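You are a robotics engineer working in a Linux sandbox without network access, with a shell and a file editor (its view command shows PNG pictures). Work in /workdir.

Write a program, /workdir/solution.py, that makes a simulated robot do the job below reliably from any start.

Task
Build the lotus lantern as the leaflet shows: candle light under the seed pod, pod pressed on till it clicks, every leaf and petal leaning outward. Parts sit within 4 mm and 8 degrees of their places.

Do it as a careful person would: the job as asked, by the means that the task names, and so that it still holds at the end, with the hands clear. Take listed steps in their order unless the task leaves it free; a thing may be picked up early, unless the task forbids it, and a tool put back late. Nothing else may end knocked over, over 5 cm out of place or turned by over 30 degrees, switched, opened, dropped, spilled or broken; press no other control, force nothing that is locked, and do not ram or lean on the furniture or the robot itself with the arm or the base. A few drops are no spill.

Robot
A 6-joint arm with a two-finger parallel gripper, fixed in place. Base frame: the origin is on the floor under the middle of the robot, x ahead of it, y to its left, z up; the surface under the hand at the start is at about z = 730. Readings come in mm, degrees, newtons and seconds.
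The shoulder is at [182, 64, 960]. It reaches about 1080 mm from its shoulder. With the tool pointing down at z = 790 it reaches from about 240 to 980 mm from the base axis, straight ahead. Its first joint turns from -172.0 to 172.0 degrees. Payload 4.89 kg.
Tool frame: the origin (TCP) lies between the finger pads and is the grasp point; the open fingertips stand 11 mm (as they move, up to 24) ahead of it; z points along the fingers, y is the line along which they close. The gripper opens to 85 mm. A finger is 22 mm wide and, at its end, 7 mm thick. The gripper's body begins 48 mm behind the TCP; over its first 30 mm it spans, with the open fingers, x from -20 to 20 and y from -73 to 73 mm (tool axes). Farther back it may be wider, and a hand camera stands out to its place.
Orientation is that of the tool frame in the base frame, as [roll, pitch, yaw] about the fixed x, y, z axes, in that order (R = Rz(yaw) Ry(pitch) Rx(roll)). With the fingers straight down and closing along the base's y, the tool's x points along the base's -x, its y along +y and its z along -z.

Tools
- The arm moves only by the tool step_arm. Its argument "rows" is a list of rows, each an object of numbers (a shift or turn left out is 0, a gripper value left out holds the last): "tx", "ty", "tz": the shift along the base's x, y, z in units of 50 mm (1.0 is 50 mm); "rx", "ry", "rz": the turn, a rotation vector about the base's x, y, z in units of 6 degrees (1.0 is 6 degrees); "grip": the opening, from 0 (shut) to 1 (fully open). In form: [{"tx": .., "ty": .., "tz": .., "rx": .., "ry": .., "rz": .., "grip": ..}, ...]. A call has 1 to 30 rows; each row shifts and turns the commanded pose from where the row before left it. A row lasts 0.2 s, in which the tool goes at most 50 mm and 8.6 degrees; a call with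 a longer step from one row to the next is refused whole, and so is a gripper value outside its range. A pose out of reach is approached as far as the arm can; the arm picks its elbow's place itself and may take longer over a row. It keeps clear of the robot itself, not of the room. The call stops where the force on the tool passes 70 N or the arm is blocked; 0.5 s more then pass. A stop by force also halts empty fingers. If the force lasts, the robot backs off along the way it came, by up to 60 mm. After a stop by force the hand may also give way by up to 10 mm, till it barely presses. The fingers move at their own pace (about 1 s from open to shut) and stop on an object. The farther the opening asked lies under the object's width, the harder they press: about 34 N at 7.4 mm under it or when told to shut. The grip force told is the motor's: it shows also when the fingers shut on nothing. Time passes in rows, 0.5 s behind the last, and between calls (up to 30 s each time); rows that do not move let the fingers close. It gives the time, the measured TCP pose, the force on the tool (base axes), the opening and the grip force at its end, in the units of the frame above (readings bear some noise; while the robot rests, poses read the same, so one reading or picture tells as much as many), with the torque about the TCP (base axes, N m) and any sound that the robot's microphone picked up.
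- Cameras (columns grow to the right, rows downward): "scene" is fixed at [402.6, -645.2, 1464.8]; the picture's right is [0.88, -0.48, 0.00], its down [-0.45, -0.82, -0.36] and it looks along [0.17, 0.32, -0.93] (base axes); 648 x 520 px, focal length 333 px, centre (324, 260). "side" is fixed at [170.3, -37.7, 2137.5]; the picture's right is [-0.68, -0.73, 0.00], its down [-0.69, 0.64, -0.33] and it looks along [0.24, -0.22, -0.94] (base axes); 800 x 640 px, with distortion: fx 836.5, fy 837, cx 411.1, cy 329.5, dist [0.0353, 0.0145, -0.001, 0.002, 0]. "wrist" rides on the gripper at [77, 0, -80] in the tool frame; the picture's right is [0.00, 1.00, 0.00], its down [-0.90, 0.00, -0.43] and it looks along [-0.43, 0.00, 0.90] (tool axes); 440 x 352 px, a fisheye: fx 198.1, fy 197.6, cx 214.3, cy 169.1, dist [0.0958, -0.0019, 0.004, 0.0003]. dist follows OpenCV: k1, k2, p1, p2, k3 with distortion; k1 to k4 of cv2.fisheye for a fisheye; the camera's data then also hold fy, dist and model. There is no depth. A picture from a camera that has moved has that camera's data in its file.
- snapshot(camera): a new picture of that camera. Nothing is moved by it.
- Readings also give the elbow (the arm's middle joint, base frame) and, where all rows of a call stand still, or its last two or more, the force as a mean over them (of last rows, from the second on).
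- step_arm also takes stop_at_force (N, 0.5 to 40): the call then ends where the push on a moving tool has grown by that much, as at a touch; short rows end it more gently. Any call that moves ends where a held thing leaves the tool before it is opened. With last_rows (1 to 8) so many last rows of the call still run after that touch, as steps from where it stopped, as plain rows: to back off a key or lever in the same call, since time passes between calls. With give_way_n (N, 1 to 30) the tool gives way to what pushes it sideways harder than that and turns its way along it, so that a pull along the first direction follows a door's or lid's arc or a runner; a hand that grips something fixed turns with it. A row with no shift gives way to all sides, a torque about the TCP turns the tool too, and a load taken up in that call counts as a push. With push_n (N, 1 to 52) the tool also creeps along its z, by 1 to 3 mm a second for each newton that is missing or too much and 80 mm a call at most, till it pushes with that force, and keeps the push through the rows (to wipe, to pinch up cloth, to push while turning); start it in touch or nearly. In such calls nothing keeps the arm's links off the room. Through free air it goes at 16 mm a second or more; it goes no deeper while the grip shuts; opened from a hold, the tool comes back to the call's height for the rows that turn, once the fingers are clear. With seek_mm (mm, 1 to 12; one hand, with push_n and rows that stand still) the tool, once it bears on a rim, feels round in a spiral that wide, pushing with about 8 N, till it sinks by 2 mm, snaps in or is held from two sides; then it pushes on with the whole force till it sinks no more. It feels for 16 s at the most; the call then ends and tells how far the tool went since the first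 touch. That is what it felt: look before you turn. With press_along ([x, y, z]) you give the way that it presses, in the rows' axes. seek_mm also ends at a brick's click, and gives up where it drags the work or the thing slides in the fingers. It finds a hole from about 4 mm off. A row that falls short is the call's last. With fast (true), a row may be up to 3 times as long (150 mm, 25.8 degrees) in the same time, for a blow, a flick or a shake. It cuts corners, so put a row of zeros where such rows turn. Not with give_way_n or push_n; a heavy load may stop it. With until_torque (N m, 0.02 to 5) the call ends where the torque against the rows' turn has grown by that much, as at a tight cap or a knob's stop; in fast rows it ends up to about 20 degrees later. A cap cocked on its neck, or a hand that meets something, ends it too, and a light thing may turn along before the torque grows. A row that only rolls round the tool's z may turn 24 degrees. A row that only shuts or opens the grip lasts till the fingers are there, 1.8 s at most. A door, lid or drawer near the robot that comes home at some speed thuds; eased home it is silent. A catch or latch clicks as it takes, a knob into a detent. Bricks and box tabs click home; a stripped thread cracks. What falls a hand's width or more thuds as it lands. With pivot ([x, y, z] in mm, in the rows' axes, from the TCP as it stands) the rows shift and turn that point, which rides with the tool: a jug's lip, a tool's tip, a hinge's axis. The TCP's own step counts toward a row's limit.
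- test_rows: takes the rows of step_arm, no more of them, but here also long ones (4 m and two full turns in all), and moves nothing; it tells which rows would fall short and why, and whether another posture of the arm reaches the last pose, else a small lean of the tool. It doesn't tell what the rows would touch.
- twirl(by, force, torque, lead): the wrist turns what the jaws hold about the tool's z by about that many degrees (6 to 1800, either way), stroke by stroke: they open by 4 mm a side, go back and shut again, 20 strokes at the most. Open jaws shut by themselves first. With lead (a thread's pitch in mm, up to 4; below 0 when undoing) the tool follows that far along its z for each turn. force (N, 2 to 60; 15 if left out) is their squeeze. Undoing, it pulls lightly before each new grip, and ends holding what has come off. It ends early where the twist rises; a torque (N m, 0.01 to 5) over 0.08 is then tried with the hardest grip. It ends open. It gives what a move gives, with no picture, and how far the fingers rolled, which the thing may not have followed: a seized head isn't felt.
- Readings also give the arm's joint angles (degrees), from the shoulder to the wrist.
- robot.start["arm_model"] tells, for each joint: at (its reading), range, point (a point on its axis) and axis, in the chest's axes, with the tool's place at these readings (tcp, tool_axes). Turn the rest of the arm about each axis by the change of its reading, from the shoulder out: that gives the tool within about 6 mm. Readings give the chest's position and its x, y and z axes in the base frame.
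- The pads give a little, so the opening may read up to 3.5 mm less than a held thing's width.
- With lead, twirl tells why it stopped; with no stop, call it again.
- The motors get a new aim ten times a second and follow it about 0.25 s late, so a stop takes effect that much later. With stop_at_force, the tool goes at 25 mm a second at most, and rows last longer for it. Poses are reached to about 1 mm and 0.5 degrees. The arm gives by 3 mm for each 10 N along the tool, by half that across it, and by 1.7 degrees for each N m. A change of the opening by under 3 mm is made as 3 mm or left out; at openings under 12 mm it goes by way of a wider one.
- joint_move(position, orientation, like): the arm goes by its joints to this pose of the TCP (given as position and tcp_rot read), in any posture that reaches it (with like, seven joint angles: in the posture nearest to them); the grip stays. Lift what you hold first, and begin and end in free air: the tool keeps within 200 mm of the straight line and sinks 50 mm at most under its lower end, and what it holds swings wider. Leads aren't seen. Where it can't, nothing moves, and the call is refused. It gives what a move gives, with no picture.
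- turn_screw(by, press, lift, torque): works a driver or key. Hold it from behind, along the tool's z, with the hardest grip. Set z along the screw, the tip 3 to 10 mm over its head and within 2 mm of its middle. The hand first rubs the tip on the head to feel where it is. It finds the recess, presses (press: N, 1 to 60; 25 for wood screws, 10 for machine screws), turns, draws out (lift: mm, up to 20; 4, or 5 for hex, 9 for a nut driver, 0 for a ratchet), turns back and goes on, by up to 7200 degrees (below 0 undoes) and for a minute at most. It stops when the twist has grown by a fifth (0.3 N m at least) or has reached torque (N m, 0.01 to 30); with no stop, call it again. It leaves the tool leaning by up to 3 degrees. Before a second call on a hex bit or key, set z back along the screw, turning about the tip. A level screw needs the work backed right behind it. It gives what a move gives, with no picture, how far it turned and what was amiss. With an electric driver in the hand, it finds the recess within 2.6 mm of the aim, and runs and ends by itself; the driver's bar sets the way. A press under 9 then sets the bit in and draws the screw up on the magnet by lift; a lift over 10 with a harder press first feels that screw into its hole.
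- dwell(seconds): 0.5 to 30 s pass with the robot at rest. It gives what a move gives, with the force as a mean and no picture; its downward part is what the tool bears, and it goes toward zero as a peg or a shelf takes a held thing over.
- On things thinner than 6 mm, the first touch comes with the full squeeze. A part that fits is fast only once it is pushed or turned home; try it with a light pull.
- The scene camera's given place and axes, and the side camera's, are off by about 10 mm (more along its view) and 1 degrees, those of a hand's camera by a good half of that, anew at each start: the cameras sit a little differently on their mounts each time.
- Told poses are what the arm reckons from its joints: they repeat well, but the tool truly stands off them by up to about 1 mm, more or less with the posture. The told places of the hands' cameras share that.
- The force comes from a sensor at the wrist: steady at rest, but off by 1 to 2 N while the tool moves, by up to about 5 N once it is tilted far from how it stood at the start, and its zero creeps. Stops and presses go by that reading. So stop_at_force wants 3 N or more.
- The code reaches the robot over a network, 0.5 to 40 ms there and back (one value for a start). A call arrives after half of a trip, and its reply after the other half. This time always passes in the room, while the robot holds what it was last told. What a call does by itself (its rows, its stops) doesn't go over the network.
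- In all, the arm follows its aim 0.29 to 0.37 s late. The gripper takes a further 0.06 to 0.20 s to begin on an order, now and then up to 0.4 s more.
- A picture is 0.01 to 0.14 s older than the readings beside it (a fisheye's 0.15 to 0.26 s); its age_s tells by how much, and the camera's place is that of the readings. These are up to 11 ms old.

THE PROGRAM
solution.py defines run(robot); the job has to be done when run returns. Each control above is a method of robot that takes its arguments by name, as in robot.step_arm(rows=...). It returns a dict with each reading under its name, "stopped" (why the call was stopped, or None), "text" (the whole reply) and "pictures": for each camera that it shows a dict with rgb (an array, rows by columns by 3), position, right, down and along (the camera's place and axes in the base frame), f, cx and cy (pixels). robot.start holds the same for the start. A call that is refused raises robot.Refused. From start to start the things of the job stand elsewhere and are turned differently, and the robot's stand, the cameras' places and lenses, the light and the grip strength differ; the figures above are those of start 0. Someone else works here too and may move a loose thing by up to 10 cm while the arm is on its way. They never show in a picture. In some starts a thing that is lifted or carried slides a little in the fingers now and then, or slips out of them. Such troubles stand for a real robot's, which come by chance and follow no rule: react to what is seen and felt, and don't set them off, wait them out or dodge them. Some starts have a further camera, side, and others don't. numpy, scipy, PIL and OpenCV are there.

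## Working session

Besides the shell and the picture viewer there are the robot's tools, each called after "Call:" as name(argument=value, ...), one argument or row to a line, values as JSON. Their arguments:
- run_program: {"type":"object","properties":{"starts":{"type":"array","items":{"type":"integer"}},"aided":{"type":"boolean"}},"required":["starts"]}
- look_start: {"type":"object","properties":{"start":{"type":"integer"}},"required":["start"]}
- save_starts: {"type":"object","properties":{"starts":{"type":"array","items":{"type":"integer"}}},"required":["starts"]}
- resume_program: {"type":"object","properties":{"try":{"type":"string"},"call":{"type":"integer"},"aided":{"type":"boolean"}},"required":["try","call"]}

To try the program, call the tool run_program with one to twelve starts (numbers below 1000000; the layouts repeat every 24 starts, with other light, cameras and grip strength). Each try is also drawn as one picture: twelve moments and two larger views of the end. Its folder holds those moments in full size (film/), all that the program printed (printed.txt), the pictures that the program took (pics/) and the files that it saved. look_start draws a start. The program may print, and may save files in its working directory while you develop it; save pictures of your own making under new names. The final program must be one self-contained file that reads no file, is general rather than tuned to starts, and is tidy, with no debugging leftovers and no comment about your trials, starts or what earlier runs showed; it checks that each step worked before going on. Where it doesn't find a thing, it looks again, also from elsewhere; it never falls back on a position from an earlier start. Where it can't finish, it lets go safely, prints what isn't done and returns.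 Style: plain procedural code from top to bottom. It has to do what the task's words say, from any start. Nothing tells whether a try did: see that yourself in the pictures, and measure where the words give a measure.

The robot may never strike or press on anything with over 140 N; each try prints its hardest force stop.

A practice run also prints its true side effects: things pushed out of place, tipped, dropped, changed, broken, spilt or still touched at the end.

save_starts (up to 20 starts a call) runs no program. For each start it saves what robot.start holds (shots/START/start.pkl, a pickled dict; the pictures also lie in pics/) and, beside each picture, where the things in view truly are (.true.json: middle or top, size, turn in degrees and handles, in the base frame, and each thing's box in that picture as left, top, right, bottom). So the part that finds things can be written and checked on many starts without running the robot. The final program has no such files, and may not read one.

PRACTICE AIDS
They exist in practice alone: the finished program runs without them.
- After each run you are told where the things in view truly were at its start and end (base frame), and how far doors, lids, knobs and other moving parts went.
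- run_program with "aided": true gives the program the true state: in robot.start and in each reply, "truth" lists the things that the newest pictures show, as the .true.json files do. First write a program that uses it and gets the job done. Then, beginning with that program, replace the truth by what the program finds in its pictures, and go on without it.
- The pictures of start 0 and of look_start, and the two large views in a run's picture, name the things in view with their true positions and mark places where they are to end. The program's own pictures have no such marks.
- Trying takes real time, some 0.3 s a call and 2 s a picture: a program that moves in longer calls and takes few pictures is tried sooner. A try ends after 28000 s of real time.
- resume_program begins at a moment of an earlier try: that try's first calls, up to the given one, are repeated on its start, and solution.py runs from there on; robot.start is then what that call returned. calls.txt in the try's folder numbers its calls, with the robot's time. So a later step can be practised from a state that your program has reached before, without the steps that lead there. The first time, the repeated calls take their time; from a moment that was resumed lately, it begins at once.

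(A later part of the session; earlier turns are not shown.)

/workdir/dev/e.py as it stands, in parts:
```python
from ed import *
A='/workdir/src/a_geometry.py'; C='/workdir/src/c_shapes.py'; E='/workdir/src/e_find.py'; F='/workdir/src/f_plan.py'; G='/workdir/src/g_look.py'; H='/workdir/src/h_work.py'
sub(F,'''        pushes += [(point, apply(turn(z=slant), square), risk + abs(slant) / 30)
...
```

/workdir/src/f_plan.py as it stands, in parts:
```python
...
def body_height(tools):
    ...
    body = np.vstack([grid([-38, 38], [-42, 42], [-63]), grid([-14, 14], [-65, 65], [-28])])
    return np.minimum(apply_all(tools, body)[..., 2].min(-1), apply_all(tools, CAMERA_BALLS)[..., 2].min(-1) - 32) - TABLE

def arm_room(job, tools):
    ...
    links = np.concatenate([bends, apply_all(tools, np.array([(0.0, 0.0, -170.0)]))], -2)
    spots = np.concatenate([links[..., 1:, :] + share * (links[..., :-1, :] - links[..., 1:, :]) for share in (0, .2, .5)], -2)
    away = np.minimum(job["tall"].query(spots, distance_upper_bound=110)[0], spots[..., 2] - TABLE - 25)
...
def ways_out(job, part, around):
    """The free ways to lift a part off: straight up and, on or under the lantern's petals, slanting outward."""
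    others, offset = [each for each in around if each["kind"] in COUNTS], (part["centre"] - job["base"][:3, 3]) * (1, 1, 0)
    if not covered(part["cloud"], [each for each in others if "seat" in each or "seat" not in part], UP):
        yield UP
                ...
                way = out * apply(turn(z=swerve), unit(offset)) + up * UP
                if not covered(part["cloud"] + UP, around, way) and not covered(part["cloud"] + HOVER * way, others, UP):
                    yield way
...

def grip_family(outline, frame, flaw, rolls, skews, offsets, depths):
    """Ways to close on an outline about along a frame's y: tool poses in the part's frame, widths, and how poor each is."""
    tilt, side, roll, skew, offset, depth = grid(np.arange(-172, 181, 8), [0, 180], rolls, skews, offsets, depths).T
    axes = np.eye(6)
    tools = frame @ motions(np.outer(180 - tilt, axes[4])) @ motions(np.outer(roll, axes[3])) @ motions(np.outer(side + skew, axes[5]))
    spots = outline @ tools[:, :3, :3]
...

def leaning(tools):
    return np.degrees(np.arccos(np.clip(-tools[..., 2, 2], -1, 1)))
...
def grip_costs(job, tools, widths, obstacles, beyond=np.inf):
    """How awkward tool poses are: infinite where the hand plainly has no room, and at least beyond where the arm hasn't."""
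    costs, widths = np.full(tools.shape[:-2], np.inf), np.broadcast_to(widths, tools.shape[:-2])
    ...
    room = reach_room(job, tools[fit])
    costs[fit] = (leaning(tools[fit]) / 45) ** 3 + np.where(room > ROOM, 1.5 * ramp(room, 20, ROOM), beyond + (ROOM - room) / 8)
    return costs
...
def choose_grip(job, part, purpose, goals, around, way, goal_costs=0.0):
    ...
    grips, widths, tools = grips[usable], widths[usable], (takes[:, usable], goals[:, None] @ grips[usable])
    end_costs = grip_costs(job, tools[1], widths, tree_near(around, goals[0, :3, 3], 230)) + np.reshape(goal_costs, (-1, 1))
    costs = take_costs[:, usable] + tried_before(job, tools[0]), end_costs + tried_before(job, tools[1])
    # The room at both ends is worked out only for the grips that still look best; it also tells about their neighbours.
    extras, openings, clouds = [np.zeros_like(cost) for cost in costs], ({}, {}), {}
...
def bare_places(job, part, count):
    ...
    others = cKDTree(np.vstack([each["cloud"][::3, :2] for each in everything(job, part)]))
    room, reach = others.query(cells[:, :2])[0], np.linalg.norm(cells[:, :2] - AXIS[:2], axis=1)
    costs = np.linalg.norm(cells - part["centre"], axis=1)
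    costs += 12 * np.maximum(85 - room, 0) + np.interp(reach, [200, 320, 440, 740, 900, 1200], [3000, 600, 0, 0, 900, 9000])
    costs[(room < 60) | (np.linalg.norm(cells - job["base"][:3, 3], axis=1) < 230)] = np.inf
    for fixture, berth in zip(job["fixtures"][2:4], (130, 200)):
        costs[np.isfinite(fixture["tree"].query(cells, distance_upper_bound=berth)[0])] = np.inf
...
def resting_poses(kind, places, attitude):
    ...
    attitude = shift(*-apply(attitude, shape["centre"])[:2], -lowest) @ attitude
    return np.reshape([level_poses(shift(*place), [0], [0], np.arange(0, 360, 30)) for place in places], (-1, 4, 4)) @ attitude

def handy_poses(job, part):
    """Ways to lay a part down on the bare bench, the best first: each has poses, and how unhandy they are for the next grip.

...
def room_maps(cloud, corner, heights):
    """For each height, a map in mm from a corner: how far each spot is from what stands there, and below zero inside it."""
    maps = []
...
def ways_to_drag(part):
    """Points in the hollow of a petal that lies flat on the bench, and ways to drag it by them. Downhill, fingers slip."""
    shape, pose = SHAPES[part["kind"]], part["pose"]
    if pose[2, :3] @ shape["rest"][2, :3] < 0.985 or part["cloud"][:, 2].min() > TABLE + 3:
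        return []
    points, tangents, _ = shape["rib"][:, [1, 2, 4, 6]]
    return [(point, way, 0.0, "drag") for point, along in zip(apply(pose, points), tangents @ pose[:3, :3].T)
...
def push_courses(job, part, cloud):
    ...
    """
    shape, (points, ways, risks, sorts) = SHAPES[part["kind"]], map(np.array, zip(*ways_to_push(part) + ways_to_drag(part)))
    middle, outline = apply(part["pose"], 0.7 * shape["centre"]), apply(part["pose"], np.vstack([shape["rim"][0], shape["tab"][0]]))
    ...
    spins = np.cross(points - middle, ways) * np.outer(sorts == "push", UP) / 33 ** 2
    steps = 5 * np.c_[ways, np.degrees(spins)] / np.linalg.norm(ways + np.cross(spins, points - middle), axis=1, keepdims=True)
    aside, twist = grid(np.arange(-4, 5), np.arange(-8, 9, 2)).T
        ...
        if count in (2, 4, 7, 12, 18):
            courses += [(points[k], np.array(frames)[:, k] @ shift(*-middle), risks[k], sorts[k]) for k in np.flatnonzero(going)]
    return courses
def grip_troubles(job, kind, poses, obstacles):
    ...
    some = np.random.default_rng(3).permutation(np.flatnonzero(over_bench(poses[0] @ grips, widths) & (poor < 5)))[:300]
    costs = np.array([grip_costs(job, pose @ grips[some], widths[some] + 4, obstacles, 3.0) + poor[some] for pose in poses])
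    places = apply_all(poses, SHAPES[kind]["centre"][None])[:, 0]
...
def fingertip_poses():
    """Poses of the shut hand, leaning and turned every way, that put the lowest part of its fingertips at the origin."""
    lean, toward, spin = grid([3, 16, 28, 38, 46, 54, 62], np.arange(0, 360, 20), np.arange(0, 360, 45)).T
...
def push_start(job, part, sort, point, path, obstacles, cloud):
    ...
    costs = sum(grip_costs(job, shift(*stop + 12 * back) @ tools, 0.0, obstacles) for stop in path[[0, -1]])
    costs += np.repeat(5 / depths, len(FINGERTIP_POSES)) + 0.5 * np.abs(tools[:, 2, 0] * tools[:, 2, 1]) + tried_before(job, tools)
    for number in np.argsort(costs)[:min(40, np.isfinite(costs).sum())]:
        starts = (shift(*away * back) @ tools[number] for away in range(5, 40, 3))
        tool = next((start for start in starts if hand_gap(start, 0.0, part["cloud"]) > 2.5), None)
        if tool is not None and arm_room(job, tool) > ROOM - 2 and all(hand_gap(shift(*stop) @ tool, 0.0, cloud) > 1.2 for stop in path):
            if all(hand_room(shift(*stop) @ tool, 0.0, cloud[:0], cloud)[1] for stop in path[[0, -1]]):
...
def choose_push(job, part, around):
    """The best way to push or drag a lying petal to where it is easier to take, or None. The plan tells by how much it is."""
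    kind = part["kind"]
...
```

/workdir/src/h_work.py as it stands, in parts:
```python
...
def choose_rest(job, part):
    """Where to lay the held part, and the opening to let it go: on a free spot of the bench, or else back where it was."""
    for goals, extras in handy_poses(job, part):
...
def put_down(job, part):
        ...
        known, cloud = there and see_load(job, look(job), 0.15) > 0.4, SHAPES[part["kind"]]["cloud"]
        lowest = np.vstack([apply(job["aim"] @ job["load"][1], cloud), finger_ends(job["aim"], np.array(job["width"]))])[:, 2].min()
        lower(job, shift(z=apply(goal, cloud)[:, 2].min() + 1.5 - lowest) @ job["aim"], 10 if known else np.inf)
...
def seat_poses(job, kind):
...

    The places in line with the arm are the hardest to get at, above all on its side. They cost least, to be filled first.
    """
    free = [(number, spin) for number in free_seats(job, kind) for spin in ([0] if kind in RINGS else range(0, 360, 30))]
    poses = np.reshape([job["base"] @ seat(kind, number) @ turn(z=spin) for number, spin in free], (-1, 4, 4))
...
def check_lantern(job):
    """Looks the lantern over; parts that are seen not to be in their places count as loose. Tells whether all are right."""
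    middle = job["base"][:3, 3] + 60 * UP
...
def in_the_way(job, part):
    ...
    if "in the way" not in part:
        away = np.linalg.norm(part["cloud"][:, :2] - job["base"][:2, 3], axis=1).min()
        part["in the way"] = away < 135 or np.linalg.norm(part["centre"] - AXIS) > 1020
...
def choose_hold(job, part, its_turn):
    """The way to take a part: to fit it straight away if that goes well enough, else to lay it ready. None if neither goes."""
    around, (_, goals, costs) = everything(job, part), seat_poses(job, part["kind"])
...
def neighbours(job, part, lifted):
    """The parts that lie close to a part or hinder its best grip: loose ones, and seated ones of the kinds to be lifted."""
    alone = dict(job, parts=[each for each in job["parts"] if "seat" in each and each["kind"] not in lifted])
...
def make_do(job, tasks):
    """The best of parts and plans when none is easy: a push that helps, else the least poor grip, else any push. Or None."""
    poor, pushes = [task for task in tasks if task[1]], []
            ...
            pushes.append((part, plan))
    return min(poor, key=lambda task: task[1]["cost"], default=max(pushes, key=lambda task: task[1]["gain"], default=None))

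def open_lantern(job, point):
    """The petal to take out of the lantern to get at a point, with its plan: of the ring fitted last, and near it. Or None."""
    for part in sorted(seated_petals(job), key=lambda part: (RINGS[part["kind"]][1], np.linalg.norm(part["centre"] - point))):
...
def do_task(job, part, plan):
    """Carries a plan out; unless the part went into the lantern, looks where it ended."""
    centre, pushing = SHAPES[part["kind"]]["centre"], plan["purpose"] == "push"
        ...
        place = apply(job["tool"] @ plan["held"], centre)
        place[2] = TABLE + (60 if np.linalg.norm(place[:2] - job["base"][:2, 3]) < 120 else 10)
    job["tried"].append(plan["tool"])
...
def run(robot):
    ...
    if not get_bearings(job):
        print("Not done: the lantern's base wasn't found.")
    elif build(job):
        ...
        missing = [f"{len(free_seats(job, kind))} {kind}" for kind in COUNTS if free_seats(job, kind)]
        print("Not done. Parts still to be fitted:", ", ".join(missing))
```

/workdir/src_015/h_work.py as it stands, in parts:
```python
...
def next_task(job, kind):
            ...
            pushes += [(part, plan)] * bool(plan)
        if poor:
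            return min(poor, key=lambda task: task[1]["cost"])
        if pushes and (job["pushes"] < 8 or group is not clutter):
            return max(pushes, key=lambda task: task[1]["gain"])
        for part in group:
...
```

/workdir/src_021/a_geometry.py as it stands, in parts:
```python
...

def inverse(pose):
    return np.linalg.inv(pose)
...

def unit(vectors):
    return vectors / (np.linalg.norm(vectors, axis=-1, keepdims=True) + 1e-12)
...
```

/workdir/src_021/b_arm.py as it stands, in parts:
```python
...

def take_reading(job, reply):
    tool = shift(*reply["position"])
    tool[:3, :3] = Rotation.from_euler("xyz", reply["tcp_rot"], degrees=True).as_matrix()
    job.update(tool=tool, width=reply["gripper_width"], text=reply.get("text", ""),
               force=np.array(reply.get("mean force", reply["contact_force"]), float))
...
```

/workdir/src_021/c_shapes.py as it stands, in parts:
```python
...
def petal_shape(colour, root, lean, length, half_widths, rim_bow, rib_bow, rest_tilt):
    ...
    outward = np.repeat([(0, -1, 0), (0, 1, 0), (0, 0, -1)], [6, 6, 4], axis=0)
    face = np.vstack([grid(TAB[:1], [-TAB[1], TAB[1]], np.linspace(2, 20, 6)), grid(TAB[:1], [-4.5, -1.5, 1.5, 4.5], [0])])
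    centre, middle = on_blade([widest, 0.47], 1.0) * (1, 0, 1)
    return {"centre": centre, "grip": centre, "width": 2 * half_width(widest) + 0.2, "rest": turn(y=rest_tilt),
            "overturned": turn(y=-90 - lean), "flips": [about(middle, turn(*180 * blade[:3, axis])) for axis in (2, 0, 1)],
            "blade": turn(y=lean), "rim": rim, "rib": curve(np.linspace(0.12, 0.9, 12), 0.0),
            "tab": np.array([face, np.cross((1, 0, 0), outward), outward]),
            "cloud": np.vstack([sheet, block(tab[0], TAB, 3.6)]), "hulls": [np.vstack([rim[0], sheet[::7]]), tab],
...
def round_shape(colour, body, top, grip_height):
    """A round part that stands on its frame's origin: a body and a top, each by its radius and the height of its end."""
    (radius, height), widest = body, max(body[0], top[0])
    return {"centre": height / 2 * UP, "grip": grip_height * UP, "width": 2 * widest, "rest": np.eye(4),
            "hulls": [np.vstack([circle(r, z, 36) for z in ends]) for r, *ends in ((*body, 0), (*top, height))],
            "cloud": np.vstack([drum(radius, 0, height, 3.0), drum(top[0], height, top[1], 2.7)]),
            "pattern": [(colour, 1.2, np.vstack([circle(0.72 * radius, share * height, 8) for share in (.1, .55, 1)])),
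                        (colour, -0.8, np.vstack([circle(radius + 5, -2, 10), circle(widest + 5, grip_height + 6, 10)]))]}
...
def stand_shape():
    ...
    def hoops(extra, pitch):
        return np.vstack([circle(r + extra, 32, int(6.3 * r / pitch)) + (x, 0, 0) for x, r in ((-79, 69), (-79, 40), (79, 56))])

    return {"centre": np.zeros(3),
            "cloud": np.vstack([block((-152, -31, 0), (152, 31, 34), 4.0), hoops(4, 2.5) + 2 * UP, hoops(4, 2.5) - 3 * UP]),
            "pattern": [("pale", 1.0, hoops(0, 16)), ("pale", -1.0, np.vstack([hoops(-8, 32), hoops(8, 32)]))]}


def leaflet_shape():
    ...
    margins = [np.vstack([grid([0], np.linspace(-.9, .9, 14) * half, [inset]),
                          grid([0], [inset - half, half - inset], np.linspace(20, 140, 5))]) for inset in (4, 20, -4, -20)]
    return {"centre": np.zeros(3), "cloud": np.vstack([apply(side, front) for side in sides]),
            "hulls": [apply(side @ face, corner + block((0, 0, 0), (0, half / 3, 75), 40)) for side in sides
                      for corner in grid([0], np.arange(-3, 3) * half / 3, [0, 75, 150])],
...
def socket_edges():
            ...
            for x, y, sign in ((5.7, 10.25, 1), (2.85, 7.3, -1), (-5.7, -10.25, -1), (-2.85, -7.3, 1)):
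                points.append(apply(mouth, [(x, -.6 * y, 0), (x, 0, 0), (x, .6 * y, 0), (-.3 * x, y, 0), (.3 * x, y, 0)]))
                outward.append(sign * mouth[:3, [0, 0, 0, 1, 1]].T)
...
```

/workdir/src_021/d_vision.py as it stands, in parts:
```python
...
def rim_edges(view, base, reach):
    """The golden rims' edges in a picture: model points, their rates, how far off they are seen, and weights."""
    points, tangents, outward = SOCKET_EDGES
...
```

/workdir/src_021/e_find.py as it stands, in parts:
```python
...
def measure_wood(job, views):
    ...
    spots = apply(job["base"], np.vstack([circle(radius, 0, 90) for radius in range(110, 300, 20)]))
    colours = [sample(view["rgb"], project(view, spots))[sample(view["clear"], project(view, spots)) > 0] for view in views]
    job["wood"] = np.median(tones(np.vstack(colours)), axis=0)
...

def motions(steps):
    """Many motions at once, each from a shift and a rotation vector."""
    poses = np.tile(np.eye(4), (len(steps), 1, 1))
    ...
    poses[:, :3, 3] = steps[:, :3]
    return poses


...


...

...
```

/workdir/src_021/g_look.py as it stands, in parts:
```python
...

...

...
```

```bash
cd /workdir/dev; (python3 t20.py "[3,12,20]" > /tmp/before_a.txt 2>&1 & python3 t20.py "[19,21,7]" > /tmp/before_b.txt 2>&1; wait); rm -rf ../src_pre; cp -r ../src ../src_pre; cat > tidy1.py <<'E'
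from ed import *
S='/workdir/src/'
def line(f,start,new,count=1):
    L=open(f).read().split('\n'); I=[i for i,l in enumerate(L) if l.strip().startswith(start)]; assert len(I)==1,(start,I)
    L[I[0]:I[0]+count]=new.strip('\n').split('\n'); open(f,'w').write('\n'.join(L))
c=S+'c_shapes.py'
line(c,'face = np.vstack([grid(TAB[:1]','''
    face = np.vstack([grid(TAB[:1], [-TAB[1], TAB[1]], np.linspace(2, 20, 6)),
                      grid(TAB[:1], [-4.5, -1.5, 1.5, 4.5], [0])])''')
line(c,'"overturned": turn(y=-90 - lean)','''
            "overturned": turn(y=-90 - lean),
            "flips": [about(middle, turn(*180 * blade[:3, axis])) for axis in (2, 0, 1)],''')
line(c,'"""A round part that stands','''
    """A round part standing on its frame's origin: a body and a top, each by its radius and the height of its end."""''')
line(c,'(radius, height), widest = body','''
    (radius, height), widest = body, max(body[0], top[0])
    inside = np.vstack([circle(0.72 * radius, share * height, 8) for share in (.1, .55, 1)])
    outside = np.vstack([circle(radius + 5, -2, 10), circle(widest + 5, grip_height + 6, 10)])''')
line(c,'"pattern": [(colour, 1.2,','''
            "pattern": [(colour, 1.2, inside), (colour, -0.8, outside)]}''',2)
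line(c,'return np.vstack([circle(r + extra','''
        return np.vstack([circle(r + extra, 32, int(6.3 * r / pitch)) + (x, 0, 0)
                          for x, r in ((-79, 69), (-79, 40), (79, 56))])

    rails = block((-152, -31, 0), (152, 31, 34), 4.0)
    return {"centre": np.zeros(3), "cloud": np.vstack([rails, hoops(4, 2.5) + 2 * UP, hoops(4, 2.5) - 3 * UP]),''',4)
line(c,'grid([0], [inset - half','''
                          grid([0], [inset - half, half - inset], np.linspace(20, 140, 5))])
               for inset in (4, 20, -4, -20)]''')
line(c,'points.append(apply(mouth','''
                spots = (x, -.6 * y, 0), (x, 0, 0), (x, .6 * y, 0), (-.3 * x, y, 0), (.3 * x, y, 0)
                points.append(apply(mouth, spots))''')
a=S+'a_geometry.py'; e=S+'e_find.py'
cut(e,'def motions(steps)','def best_views','')
sub(a,'''def inverse(pose)''','''def motions(steps):
    """Many motions at once, each from a shift and a rotation vector."""
    poses = np.tile(np.eye(4), (len(steps), 1, 1))
    poses[:, :3, :3] = Rotation.from_rotvec(steps[:, 3:], degrees=True).as_matrix()
    poses[:, :3, 3] = steps[:, :3]
    return poses


def turns(axis, angles):
    """Many turns about the x, y or z axis."""
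    return motions(np.outer(angles, np.eye(6)[3 + "xyz".index(axis)]))


def inverse(pose)''')
sub(a,'''def unit(vectors)''','''def apply_all(poses, points):
    return points @ np.swapaxes(poses[..., :3, :3], -1, -2) + poses[..., None, :3, 3]


def level_distance(points, point):
    return np.linalg.norm(points[..., :2] - point[:2], axis=-1)


def unit(vectors)''')
line(e,'colours = [sample(view["rgb"], project(view, spots))','''
    colours = []
    for view in views:
        pixels = project(view, spots)
        colours.append(sample(view["rgb"], pixels)[sample(view["clear"], pixels) > 0])''')
line(e,'"""How unlikely it is that a part rests','''
    """How unlikely a part is to rest like that: sunk into the bench, in the air beside the lantern, or oddly tipped."""
    outline = np.vstack([hull[::1 + len(hull) // 16] for hull in shape["hulls"]])
    lowest = apply_all(poses, outline)[..., 2].min(1) - TABLE
    upright = np.maximum(poses[:, 2, :3] @ shape["rest"][2, :3], poses[:, 2, 2])
    aloft = 0.04 * ramp(lowest, 2, 12) + ramp(lowest, 16, 200) * ramp(level_distance(poses[:, :, 3], base), 120, 170)
    return ramp(lowest, -1, -40) + aloft + 0.08 * ramp(upright, 1, 0)''',5)
sub(e,'ramp(level_distance(poses[:, :, 3], base), 120, 170)','aside')
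sub(e,'''    aloft = 0.04 *''','''    aside = ramp(level_distance(poses[:, :3, 3], base[:3, 3]), 120, 170)
    aloft = 0.04 *''')
line(e,'lines = {"solid": np.hstack','''
        outlines = [each[:, beside(view, each[0], other, 1)] for each, other in zip(outlines, hulls[::-1])]
        lines = {"solid": np.hstack(outlines)}''')
line(e,'both = np.sqrt(np.linalg.norm(outer','''
    both = np.sqrt(np.linalg.norm(outer, axis=2) * 0.3 + paler)
    both = both + ramp(wire, 1, 1.25) * np.sqrt(np.linalg.norm(inner, axis=2) * 0.11)''')
line(e,'"rib": 0.4 * (np.linalg','''
              "rib": 0.4 * ridge}''')
sub(e,'''    left, right = colours(-1.3), colours(1.3)
''','''    left, right = colours(-1.3), colours(1.3)
    ridge = np.linalg.norm(2 * colours(0) - left - right, axis=2) - np.linalg.norm(left - right, axis=2)
''')
sub(e,'''how far off they are seen, weights, and their sort."""''','''how far off they are seen, and weights."""''')
sub(e,'ramp(strength, 3, 10), sorts)]','ramp(strength, 3, 10))]')
sub(e,'points, rates, misses, weights, sorts = (np.concatenate','points, rates, misses, weights = (np.concatenate')
line(e,'"""Fits a part\'s edges to the pictures','''
    """Fits a part's edges to the pictures. Gives its pose, and the share of its edges seen where they belong."""''')
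line(e,'"""Whether a find may be a leaflet','''
    """Whether a find is faint and rests on nothing, or may be a leaflet's paper, which can pass for a white petal."""''')
line(e,'"""The best fit of a part near a place','''
    """The best fit of a part near a place. A thorough search tries a poor fit again, allowing for deep shade."""''')
sub(e,'np.linalg.norm(place[:2] - job["base"][:2, 3]) < 150','level_distance(place, job["base"][:3, 3]) < 150')
sub(e,'(np.linalg.norm(cells[..., :2] - AXIS[:2], axis=-1) > 260)','(level_distance(cells, AXIS) > 260)')
sub(e,'(np.linalg.norm(cells[..., :2] - job["base"][:2, 3], axis=-1) < 150)','(level_distance(cells, job["base"][:3, 3]) < 150)')
f=S+'f_plan.py'
line(f,'return np.minimum(apply_all(tools, body)','''
    camera = apply_all(tools, CAMERA_BALLS)[..., 2].min(-1) - 32
    return np.minimum(apply_all(tools, body)[..., 2].min(-1), camera) - TABLE''')
line(f,'spots = np.concatenate([links[..., 1:, :]','''
    spots = np.concatenate([links[..., 1:, :] - share * np.diff(links, axis=-2) for share in (0, .2, .5)], -2)''')
line(f,'others, offset = [each for each in around','''
    others, cloud = [each for each in around if each["kind"] in COUNTS], part["cloud"]
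    offset = (part["centre"] - job["base"][:3, 3]) * (1, 1, 0)''')
sub(f,'if not covered(part["cloud"], [each for each in others','if not covered(cloud, [each for each in others')
sub(f,'covered(part["cloud"] + UP, around, way) and not covered(part["cloud"] + HOVER','covered(cloud + UP, around, way) and not covered(cloud + HOVER')
cut(f,'def grip_family','def leaning','''def grip_family(outline, frame, flaw, rolls, offsets, depths):
    """Ways to close on an outline about along a frame's y: tool poses in the part's frame, widths, and their costs."""
    tilt, side, roll, offset, depth = grid(np.arange(-172, 181, 8), [0, 180], rolls, offsets, depths).T
    tools = frame @ turns("y", 180 - tilt) @ turns("x", roll) @ turns("z", side)
    spots = outline @ tools[:, :3, :3]
    touches = [np.einsum("nk,nki->ni", softmax(sign * spots[..., 1], axis=1), spots) for sign in (4, -4)]
    aside, across, ahead = np.abs(touches[0] - touches[1]).T / 2
    places = np.mean(touches, 0) + np.c_[offset, 0 * depth, ahead + depth - finger_tip(2 * across)]
    tools[:, :3, 3] = np.einsum("nij,nj->ni", tools[:, :3, :3], places)
    margin, slant = 11 - np.abs(offset) - aside, np.degrees(np.arctan2(np.hypot(aside, ahead), across))
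    poor = flaw - 0.6 + 6 / np.clip(margin - 1, 2, depth) + 3.5 / depth + 0.05 * np.abs(offset)
    poor = poor + slant ** 2 * across / 4000 + side / 450
    return [each[margin > 2.5] for each in (tools, 2 * across, poor)]


def possible_grips(kind):
    """Grips that are good for fitting a part, and all that will carry it.

    A petal is fitted rim to rim, where it is widest. It may also be carried askew, by its tab, or pinched flat.
    """
    shape, square, sides = SHAPES[kind], np.eye(4), grid([0], [-1, 1], [0])
    widest = shape["grip"] + shape["width"] / 2 * sides
    if kind not in RINGS:
        return dict.fromkeys(("fit", "carry"), grip_family(widest, square, 0, [0], [0, -5, 5], [6, 10, 15]))
    rim, normal, flat = shape["rim"][0], shape["blade"][:3, 0], turn(z=90)
    fits = grip_family(widest, square, 0, [0, -7, 7], [0, -2, 2, -4, 4, -5.5, 5.5, -7, 7], [2.5, 3.3, 4.2, 5.5, 7])
    families = [fits, grip_family(rim, square, 0.5, np.arange(-24, 25, 8), [0, -5, 5, -8, 8], [2.8, 5])]
    families += [grip_family(rim, turn(*sign * angle * normal), 0.7, np.arange(-16, 17, 8), [0, -3, 3, -6, 6], [3, 6])
                 for angle in ((12, 24, 36, 48) if kind == "green" else (9, 18)) for sign in (-1, 1)]
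    families += [grip_family(z * UP + TAB[1] * sides, square, 0.5, np.arange(-30, 31, 15), [0], [2.5, 4, 6])
                 for z in (1, 7, 13)]
    pinches = [(point + normal, shape["blade"] @ flat) for point in widest - 4 * sides] + [(11 * UP, flat)]
    families += [grip_family(point + apply(frame, TAB[0] * sides), frame, 2, np.arange(-24, 25, 12), [0], [2.5, 6, 11])
                 for point, frame in pinches]
    return {"fit": fits, "carry": [np.concatenate(each) for each in zip(*families)]}


''')
line(f,'"""How awkward tool poses are','''
    """How awkward tool poses are: infinite where the hand has no room, and at least beyond where the arm hasn't."""''')
line(f,'costs[fit] = (leaning(tools[fit])','''
    strain = np.where(room > ROOM, 1.5 * ramp(room, 20, ROOM), beyond + (ROOM - room) / 8)
    costs[fit] = (leaning(tools[fit]) / 45) ** 3 + strain''')
line(f,'end_costs = grip_costs(job, tools[1]','''
    end_costs = grip_costs(job, tools[1], widths, tree_near(around, goals[0, :3, 3], 230))
    end_costs += np.reshape(goal_costs, (-1, 1))''')
line(f,'costs += 12 * np.maximum(85 - room','''
    costs += 12 * np.maximum(85 - room, 0)
    costs += np.interp(level_distance(cells, AXIS), [200, 320, 440, 740, 900, 1200], [3000, 600, 0, 0, 900, 9000])''')
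line(f,'room, reach = others.query(cells','''
    room = others.query(cells[:, :2])[0]''')
line(f,'return np.reshape([level_poses(shift(*place)','''
    frames = [shift(*place) @ turns("z", np.arange(0, 360, 30)) for place in places]
    return np.reshape(frames, (-1, 4, 4)) @ attitude''')
line(f,'"""Ways to lay a part down on the bare bench','''
    """Ways to lay a part on the bare bench, the best first: each has poses, and how unhandy they are for the next grip.

    A petal that lies overturned or on edge can't be laid flat at once; it is stood up so that it tips the right way.''',3)
line(f,'"""For each height, a map in mm','''
    """For each height, a map in mm from a corner: how far each spot is from what stands there; below zero inside it."""''')
line(f,'"""Points in the hollow of a petal','''
    """Points in the hollow of a petal that lies flat, and ways to drag it by them. Downhill the fingers would slip."""''')
line(f,'shape, (points, ways, risks, sorts) =','''
    shape, pose = SHAPES[part["kind"]], part["pose"]
    points, ways, risks, sorts = map(np.array, zip(*ways_to_push(part) + ways_to_drag(part)))
    middle, outline = apply(pose, 0.7 * shape["centre"]), apply(pose, np.vstack([shape["rim"][0], shape["tab"][0]]))''',2)
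line(f,'steps = 5 * np.c_[ways, np.degrees(spins)]','''
    speeds = np.linalg.norm(ways + np.cross(spins, points - middle), axis=1, keepdims=True)
    aside, twist = grid(np.arange(-4, 5), np.arange(-8, 9, 2)).T
    steps = [motions(step + np.c_[np.outer(aside, np.cross(UP, way)), np.outer(twist, UP)])
             for step, way in zip(5 * np.c_[ways, np.degrees(spins)] / speeds, ways)]''',3)
line(f,'courses += [(points[k], np.array(frames)','''
            moves = np.array(frames) @ shift(*-middle)
            courses += [(points[k], moves[:, k], risks[k], sorts[k]) for k in np.flatnonzero(going)]''')
line(f,'costs = np.array([grip_costs(job, pose @ grips[some]','''
    costs = poor[some] + [grip_costs(job, pose @ grips[some], widths[some] + 4, obstacles, 3.0) for pose in poses]''')
line(f,'"""Poses of the shut hand, leaning','''
    """Poses of the shut hand, leaning and turned every way, with the lowest part of its fingertips at the origin."""''')
sub(f,'''    axes = np.eye(6)
    tools = motions(np.outer(toward, axes[5])) @ motions(np.outer(180 + lean, axes[4])) @ motions(np.outer(spin, axes[5]))''','''    tools = turns("z", toward) @ turns("y", 180 + lean) @ turns("z", spin)''')
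line(f,'costs += np.repeat(5 / depths','''
    costs += np.repeat(5 / depths, len(FINGERTIP_POSES)) + 0.5 * np.abs(tools[:, 2, 0] * tools[:, 2, 1])
    costs += tried_before(job, tools)''')
line(f,'if tool is not None and arm_room(job, tool) > ROOM - 2','''
        if (tool is not None and arm_room(job, tool) > ROOM - 2
                and all(hand_gap(shift(*stop) @ tool, 0.0, cloud) > 1.2 for stop in path)
                and all(hand_room(shift(*stop) @ tool, 0.0, cloud[:0], cloud)[1] for stop in path[[0, -1]])):
            return costs[number], tool''',3)
line(f,'"""The best way to push or drag a lying','''
    """The best way to push or drag a lying petal to where it is easier to take, with what that gains. Or None."""''')
g=S+'g_look.py'
line(g,'HAND_BALLS = np.vstack','''
HAND_BALLS = np.vstack([grid([0], [-47, -24, 0, 24, 47], [8, -14], [16]),
                        grid([0], [-56, -20, 20, 56], [-40, -70], [24]), (0, 0, -115, 56), np.r_[CAMERA_BALLS[0], 34]])''',2)
line(g,'spin, down, aside, farther, swerve =','''
    spin, down, aside, farther, swerve = grid(np.arange(0, 360, 20), [2, 14, 24], [-22, 0, 22],
                                              [1, 1.15, 1.4, 1.7, 2.2], [0, 0.3, -0.3, 0.7, 1.2]).T''',2)
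line(g,'level = motions(np.outer(spin + (facing','''
    level = turns("z", spin + (facing or heading(job["aim"][:3, 0]))) @ turn(x=180)''')
line(g,'far = [look_at(job, place, apply','''
        direction = apply(turn(z=facing), (0.25, 0, 1))
        far = [look_at(job, place, direction, 435, facing)]
        place = spot_base(far, place, 240, 1)[0]
        for side in (-150, 150):
            far.append(look_at(job, place + apply(turn(z=facing), (0, side, 0)), direction, 435, facing))''',4)
line(g,'views = [look_at(job, apply(bench, (x - stagger','''
    places = [apply(bench, (x - stagger, y - stagger, 0)) for x, ys in rows for y in ys]
    views = [look_at(job, place, UP - 0.25 * bench[:3, 0], 300, heading(-bench[:3, 0])) for place in places]''',2)
line(g,'merit = quality + max(likeness','''
    colours = likeness(views, shape, pose[None])[0] - oddness(shape, pose[None], job["base"])[0]
    merit = quality + max(colours, quality - 0.4)  # plain edges make up for colours that shade has dulled''')
line(g,'points, rates, misses, weights = (np.concatenate(each) for each in zip(*[rim','''
        found = [rim_edges(view, base, reach) for view in views]
        points, rates, misses, weights = (np.concatenate(each) for each in zip(*found))''')
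line(g,'"""Fits the held part\'s pose','''
    """Fits the held part's pose to a picture, if that beats the known pose by the margin. Gives the quality.''')
line(g,'starts = {*np.argsort(-scores)[:5]','''
        starts = set(np.argsort(-scores)[:5])
        starts.update((scores + (steps[:, 4] == pitch)).argmax() for pitch in (-16, -8, 0, 8, 16))
        for start in starts:
            fits.append(refine(job, [view], kind, poses[start], others, (5.0, 4.0, 3.0, 2.0, 1.5, 1.5), 0.6 * prior))''',2)
sub(g,'''    find_bench(job, far)
''','''    if find_bench(job, far) < 0.4 and find_bench(job, look_around(job, job["base"][:3, 3], 3, 0.1, 470)) < 0.3:
        return False
''')
sub(g,'Tells whether the base is there."""','Tells whether the base and its leaflet are there."""')
h=S+'h_work.py'
line(h,'"""Where to lay the held part','''
    """Where to lay the held part, and the opening to let it go: on a free spot of the bench, or else where it was."""''')
line(h,'lowest = np.vstack([apply(job["aim"]','''
        fingers = finger_ends(job["aim"], np.array(job["width"]))
        lowest = np.vstack([apply(job["aim"] @ job["load"][1], cloud), fingers])[:, 2].min()''')
line(h,'The places in line with the arm','''
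    The places in line with the arm are the hardest to get at, above all on its side. They cost least, to come first.''')
line(h,'free = [(number, spin) for number in free_seats','''
    spins = [0] if kind in RINGS else range(0, 360, 30)
    free = [(number, spin) for number in free_seats(job, kind) for spin in spins]''')
line(h,'"""Looks the lantern over','''
    """Looks the lantern over; parts seen not to be in their places count as loose. Tells whether all are right."""''')
line(h,'"""The way to take a part: to fit','''
    """The way to take a part: to fit it straight away if that goes well enough, else to lay it ready. Or None."""''')
line(h,'"""The parts that lie close to a part','''
    """The parts that lie close to a part or hinder its best grip: loose ones, and seated ones of the lifted kinds."""''')
line(h,'"""The best of parts and plans when','''
    """The best task when none is easy: a push that helps, else the least poor grip, else any push. Or None."""''')
line(h,'return min(poor, key=lambda task','''
    if poor:
        return min(poor, key=lambda task: task[1]["cost"])
    return max(pushes, key=lambda task: task[1]["gain"], default=None)''')
line(h,'"""The petal to take out of the lantern','''
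    """The petal to take out to get at a point, with its plan: one of the ring fitted last, near the point. Or None."""
    petals = sorted(seated_petals(job), key=lambda part: np.linalg.norm(part["centre"] - point))
    for part in sorted(petals, key=lambda part: RINGS[part["kind"]][1]):''',2)
sub(h,'np.linalg.norm(part["cloud"][:, :2] - job["base"][:2, 3], axis=1).min()','level_distance(part["cloud"], job["base"][:3, 3]).min()')
sub(h,'np.linalg.norm(place[:2] - job["base"][:2, 3]) < 120','level_distance(place, job["base"][:3, 3]) < 120')
sub(g,'np.linalg.norm(tools[:, :2, 3] - job["base"][:2, 3], axis=1) < 140','level_distance(tools[:, :3, 3], job["base"][:3, 3]) < 140')
sub(h,'''"""Carries a plan out; unless the part went into the lantern, looks where it ended."""''','''"""Carries a plan out and leaves the hand empty; unless the part went into the lantern, looks where it ended."""''')
sub(h,'''"Not done: the lantern's base wasn't found."''','''"Not done: nothing is fitted, as the lantern's base or its leaflet wasn't found."''')
sub(h,'''        print("Not done. Parts still to be fitted:", ", ".join(missing))''','''        print("Not done. Parts still to be fitted:", ", ".join(missing) or "none, but the last check is missing")''')
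sub(S+'b_arm.py','''        take_reading(job, reply)
        if reply["stopped"] or''','''        take_reading(job, reply)
        if job["load"] and "left the tool" in (reply["stopped"] or ""):
            print(f"A part ({job['load'][0]}) slipped out of the fingers.")
        if reply["stopped"] or''')
E
python3 tidy1.py; awk 'length>120{print FILENAME FNR ":" $0}' ../src/*.py; (python3 t20.py "[3,12,20]" > /tmp/a.txt 2>&1 & python3 t20.py "[19,21,7]" > /tmp/b.txt 2>&1; wait); cat /tmp/before_?.txt; cat /tmp/a.txt /tmp/b.txt
```

```text
3 t40 . . wh2 wh2 wh5 gr1 pi2 piPUSH13 pi2 grPUSH13 gr5 . . gr1 . . .* . . . . . . . .* . . . . .
12 t33 . . pi3 pi1 wh2 wh2 wh2 wh2 piPUSH8 pi1 whDRAG19 whPUSH13 wh4 . gr3 .6 . . .* . . . . pi4 . . . .* . . . . wh3 .
20 t38 . . pi2 wh2 gr1 pi1 pi3 pi6 pi1 piPUSH19 whPUSH8 whDRAG13 wh5 . . . . .* . . . . pi2 . pi3 . . wh2 .* . wh2 . . . whDRAG19 wh2 .
19 t26 . . pi5 wh2 wh2 wh4 wh2 grDRAG19 gr4 . . . . .* . . . . pi3 . . . wh5 . .* . . . .
21 t35 . . pi6 wh1 wh6 wh3 wh2 wh3 gr7 piPUSH5 pi5 . . . . .* . pi2 . . . . piPUSH19 . piPUSH19 . wh2 .* . . . . .
7 t29 . . pi1 pi1 wh5 wh3 wh2 gr2 gr6 pi2 piPUSH13 piPUSH13 pi1 . . . . .* . . . .6 . . pi1 . .* . . wh2 . . wh2 .
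3 t39 . . wh2 wh2 wh5 gr1 pi2 piPUSH13 pi2 grPUSH13 gr5 . . gr1 . . .* . . . . . . . .* . . . . .
12 t33 . . pi3 pi1 wh2 wh2 wh2 wh2 piPUSH8 pi1 whDRAG19 whPUSH13 wh4 . gr3 .6 . . .* . . . . pi4 . . . .* . . . . wh3 .
20 t37 . . pi2 wh2 gr1 pi1 pi3 pi6 pi1 piPUSH19 whPUSH8 whDRAG13 wh5 . . . . .* . . . . pi2 . pi3 . . wh2 .* . wh2 . . . whDRAG19 wh2 .
19 t25 . . pi5 wh2 wh2 wh4 wh2 grDRAG19 gr4 . . . . .* . . . . pi3 . . . wh5 . .* . . . .
21 t35 . . pi6 wh1 wh6 wh3 wh2 wh3 gr7 piPUSH5 pi5 . . . . .* . pi2 . . . . piPUSH19 . piPUSH19 . wh2 .* . . . . .
7 t29 . . pi1 pi1 wh5 wh3 wh2 gr2 gr6 pi2 piPUSH13 piPUSH13 pi1 . . . . .* . . . .6 . . pi1 . .* . . wh2 . . wh2 .
```

```bash
cd /workdir; (cd dev; python3 t80.py 021_start340 | cut -c1-200); dev/make.sh; rm -rf src_022; cp -r src src_022
```

```text
021_start340 2 20s
2295 solution.py
```

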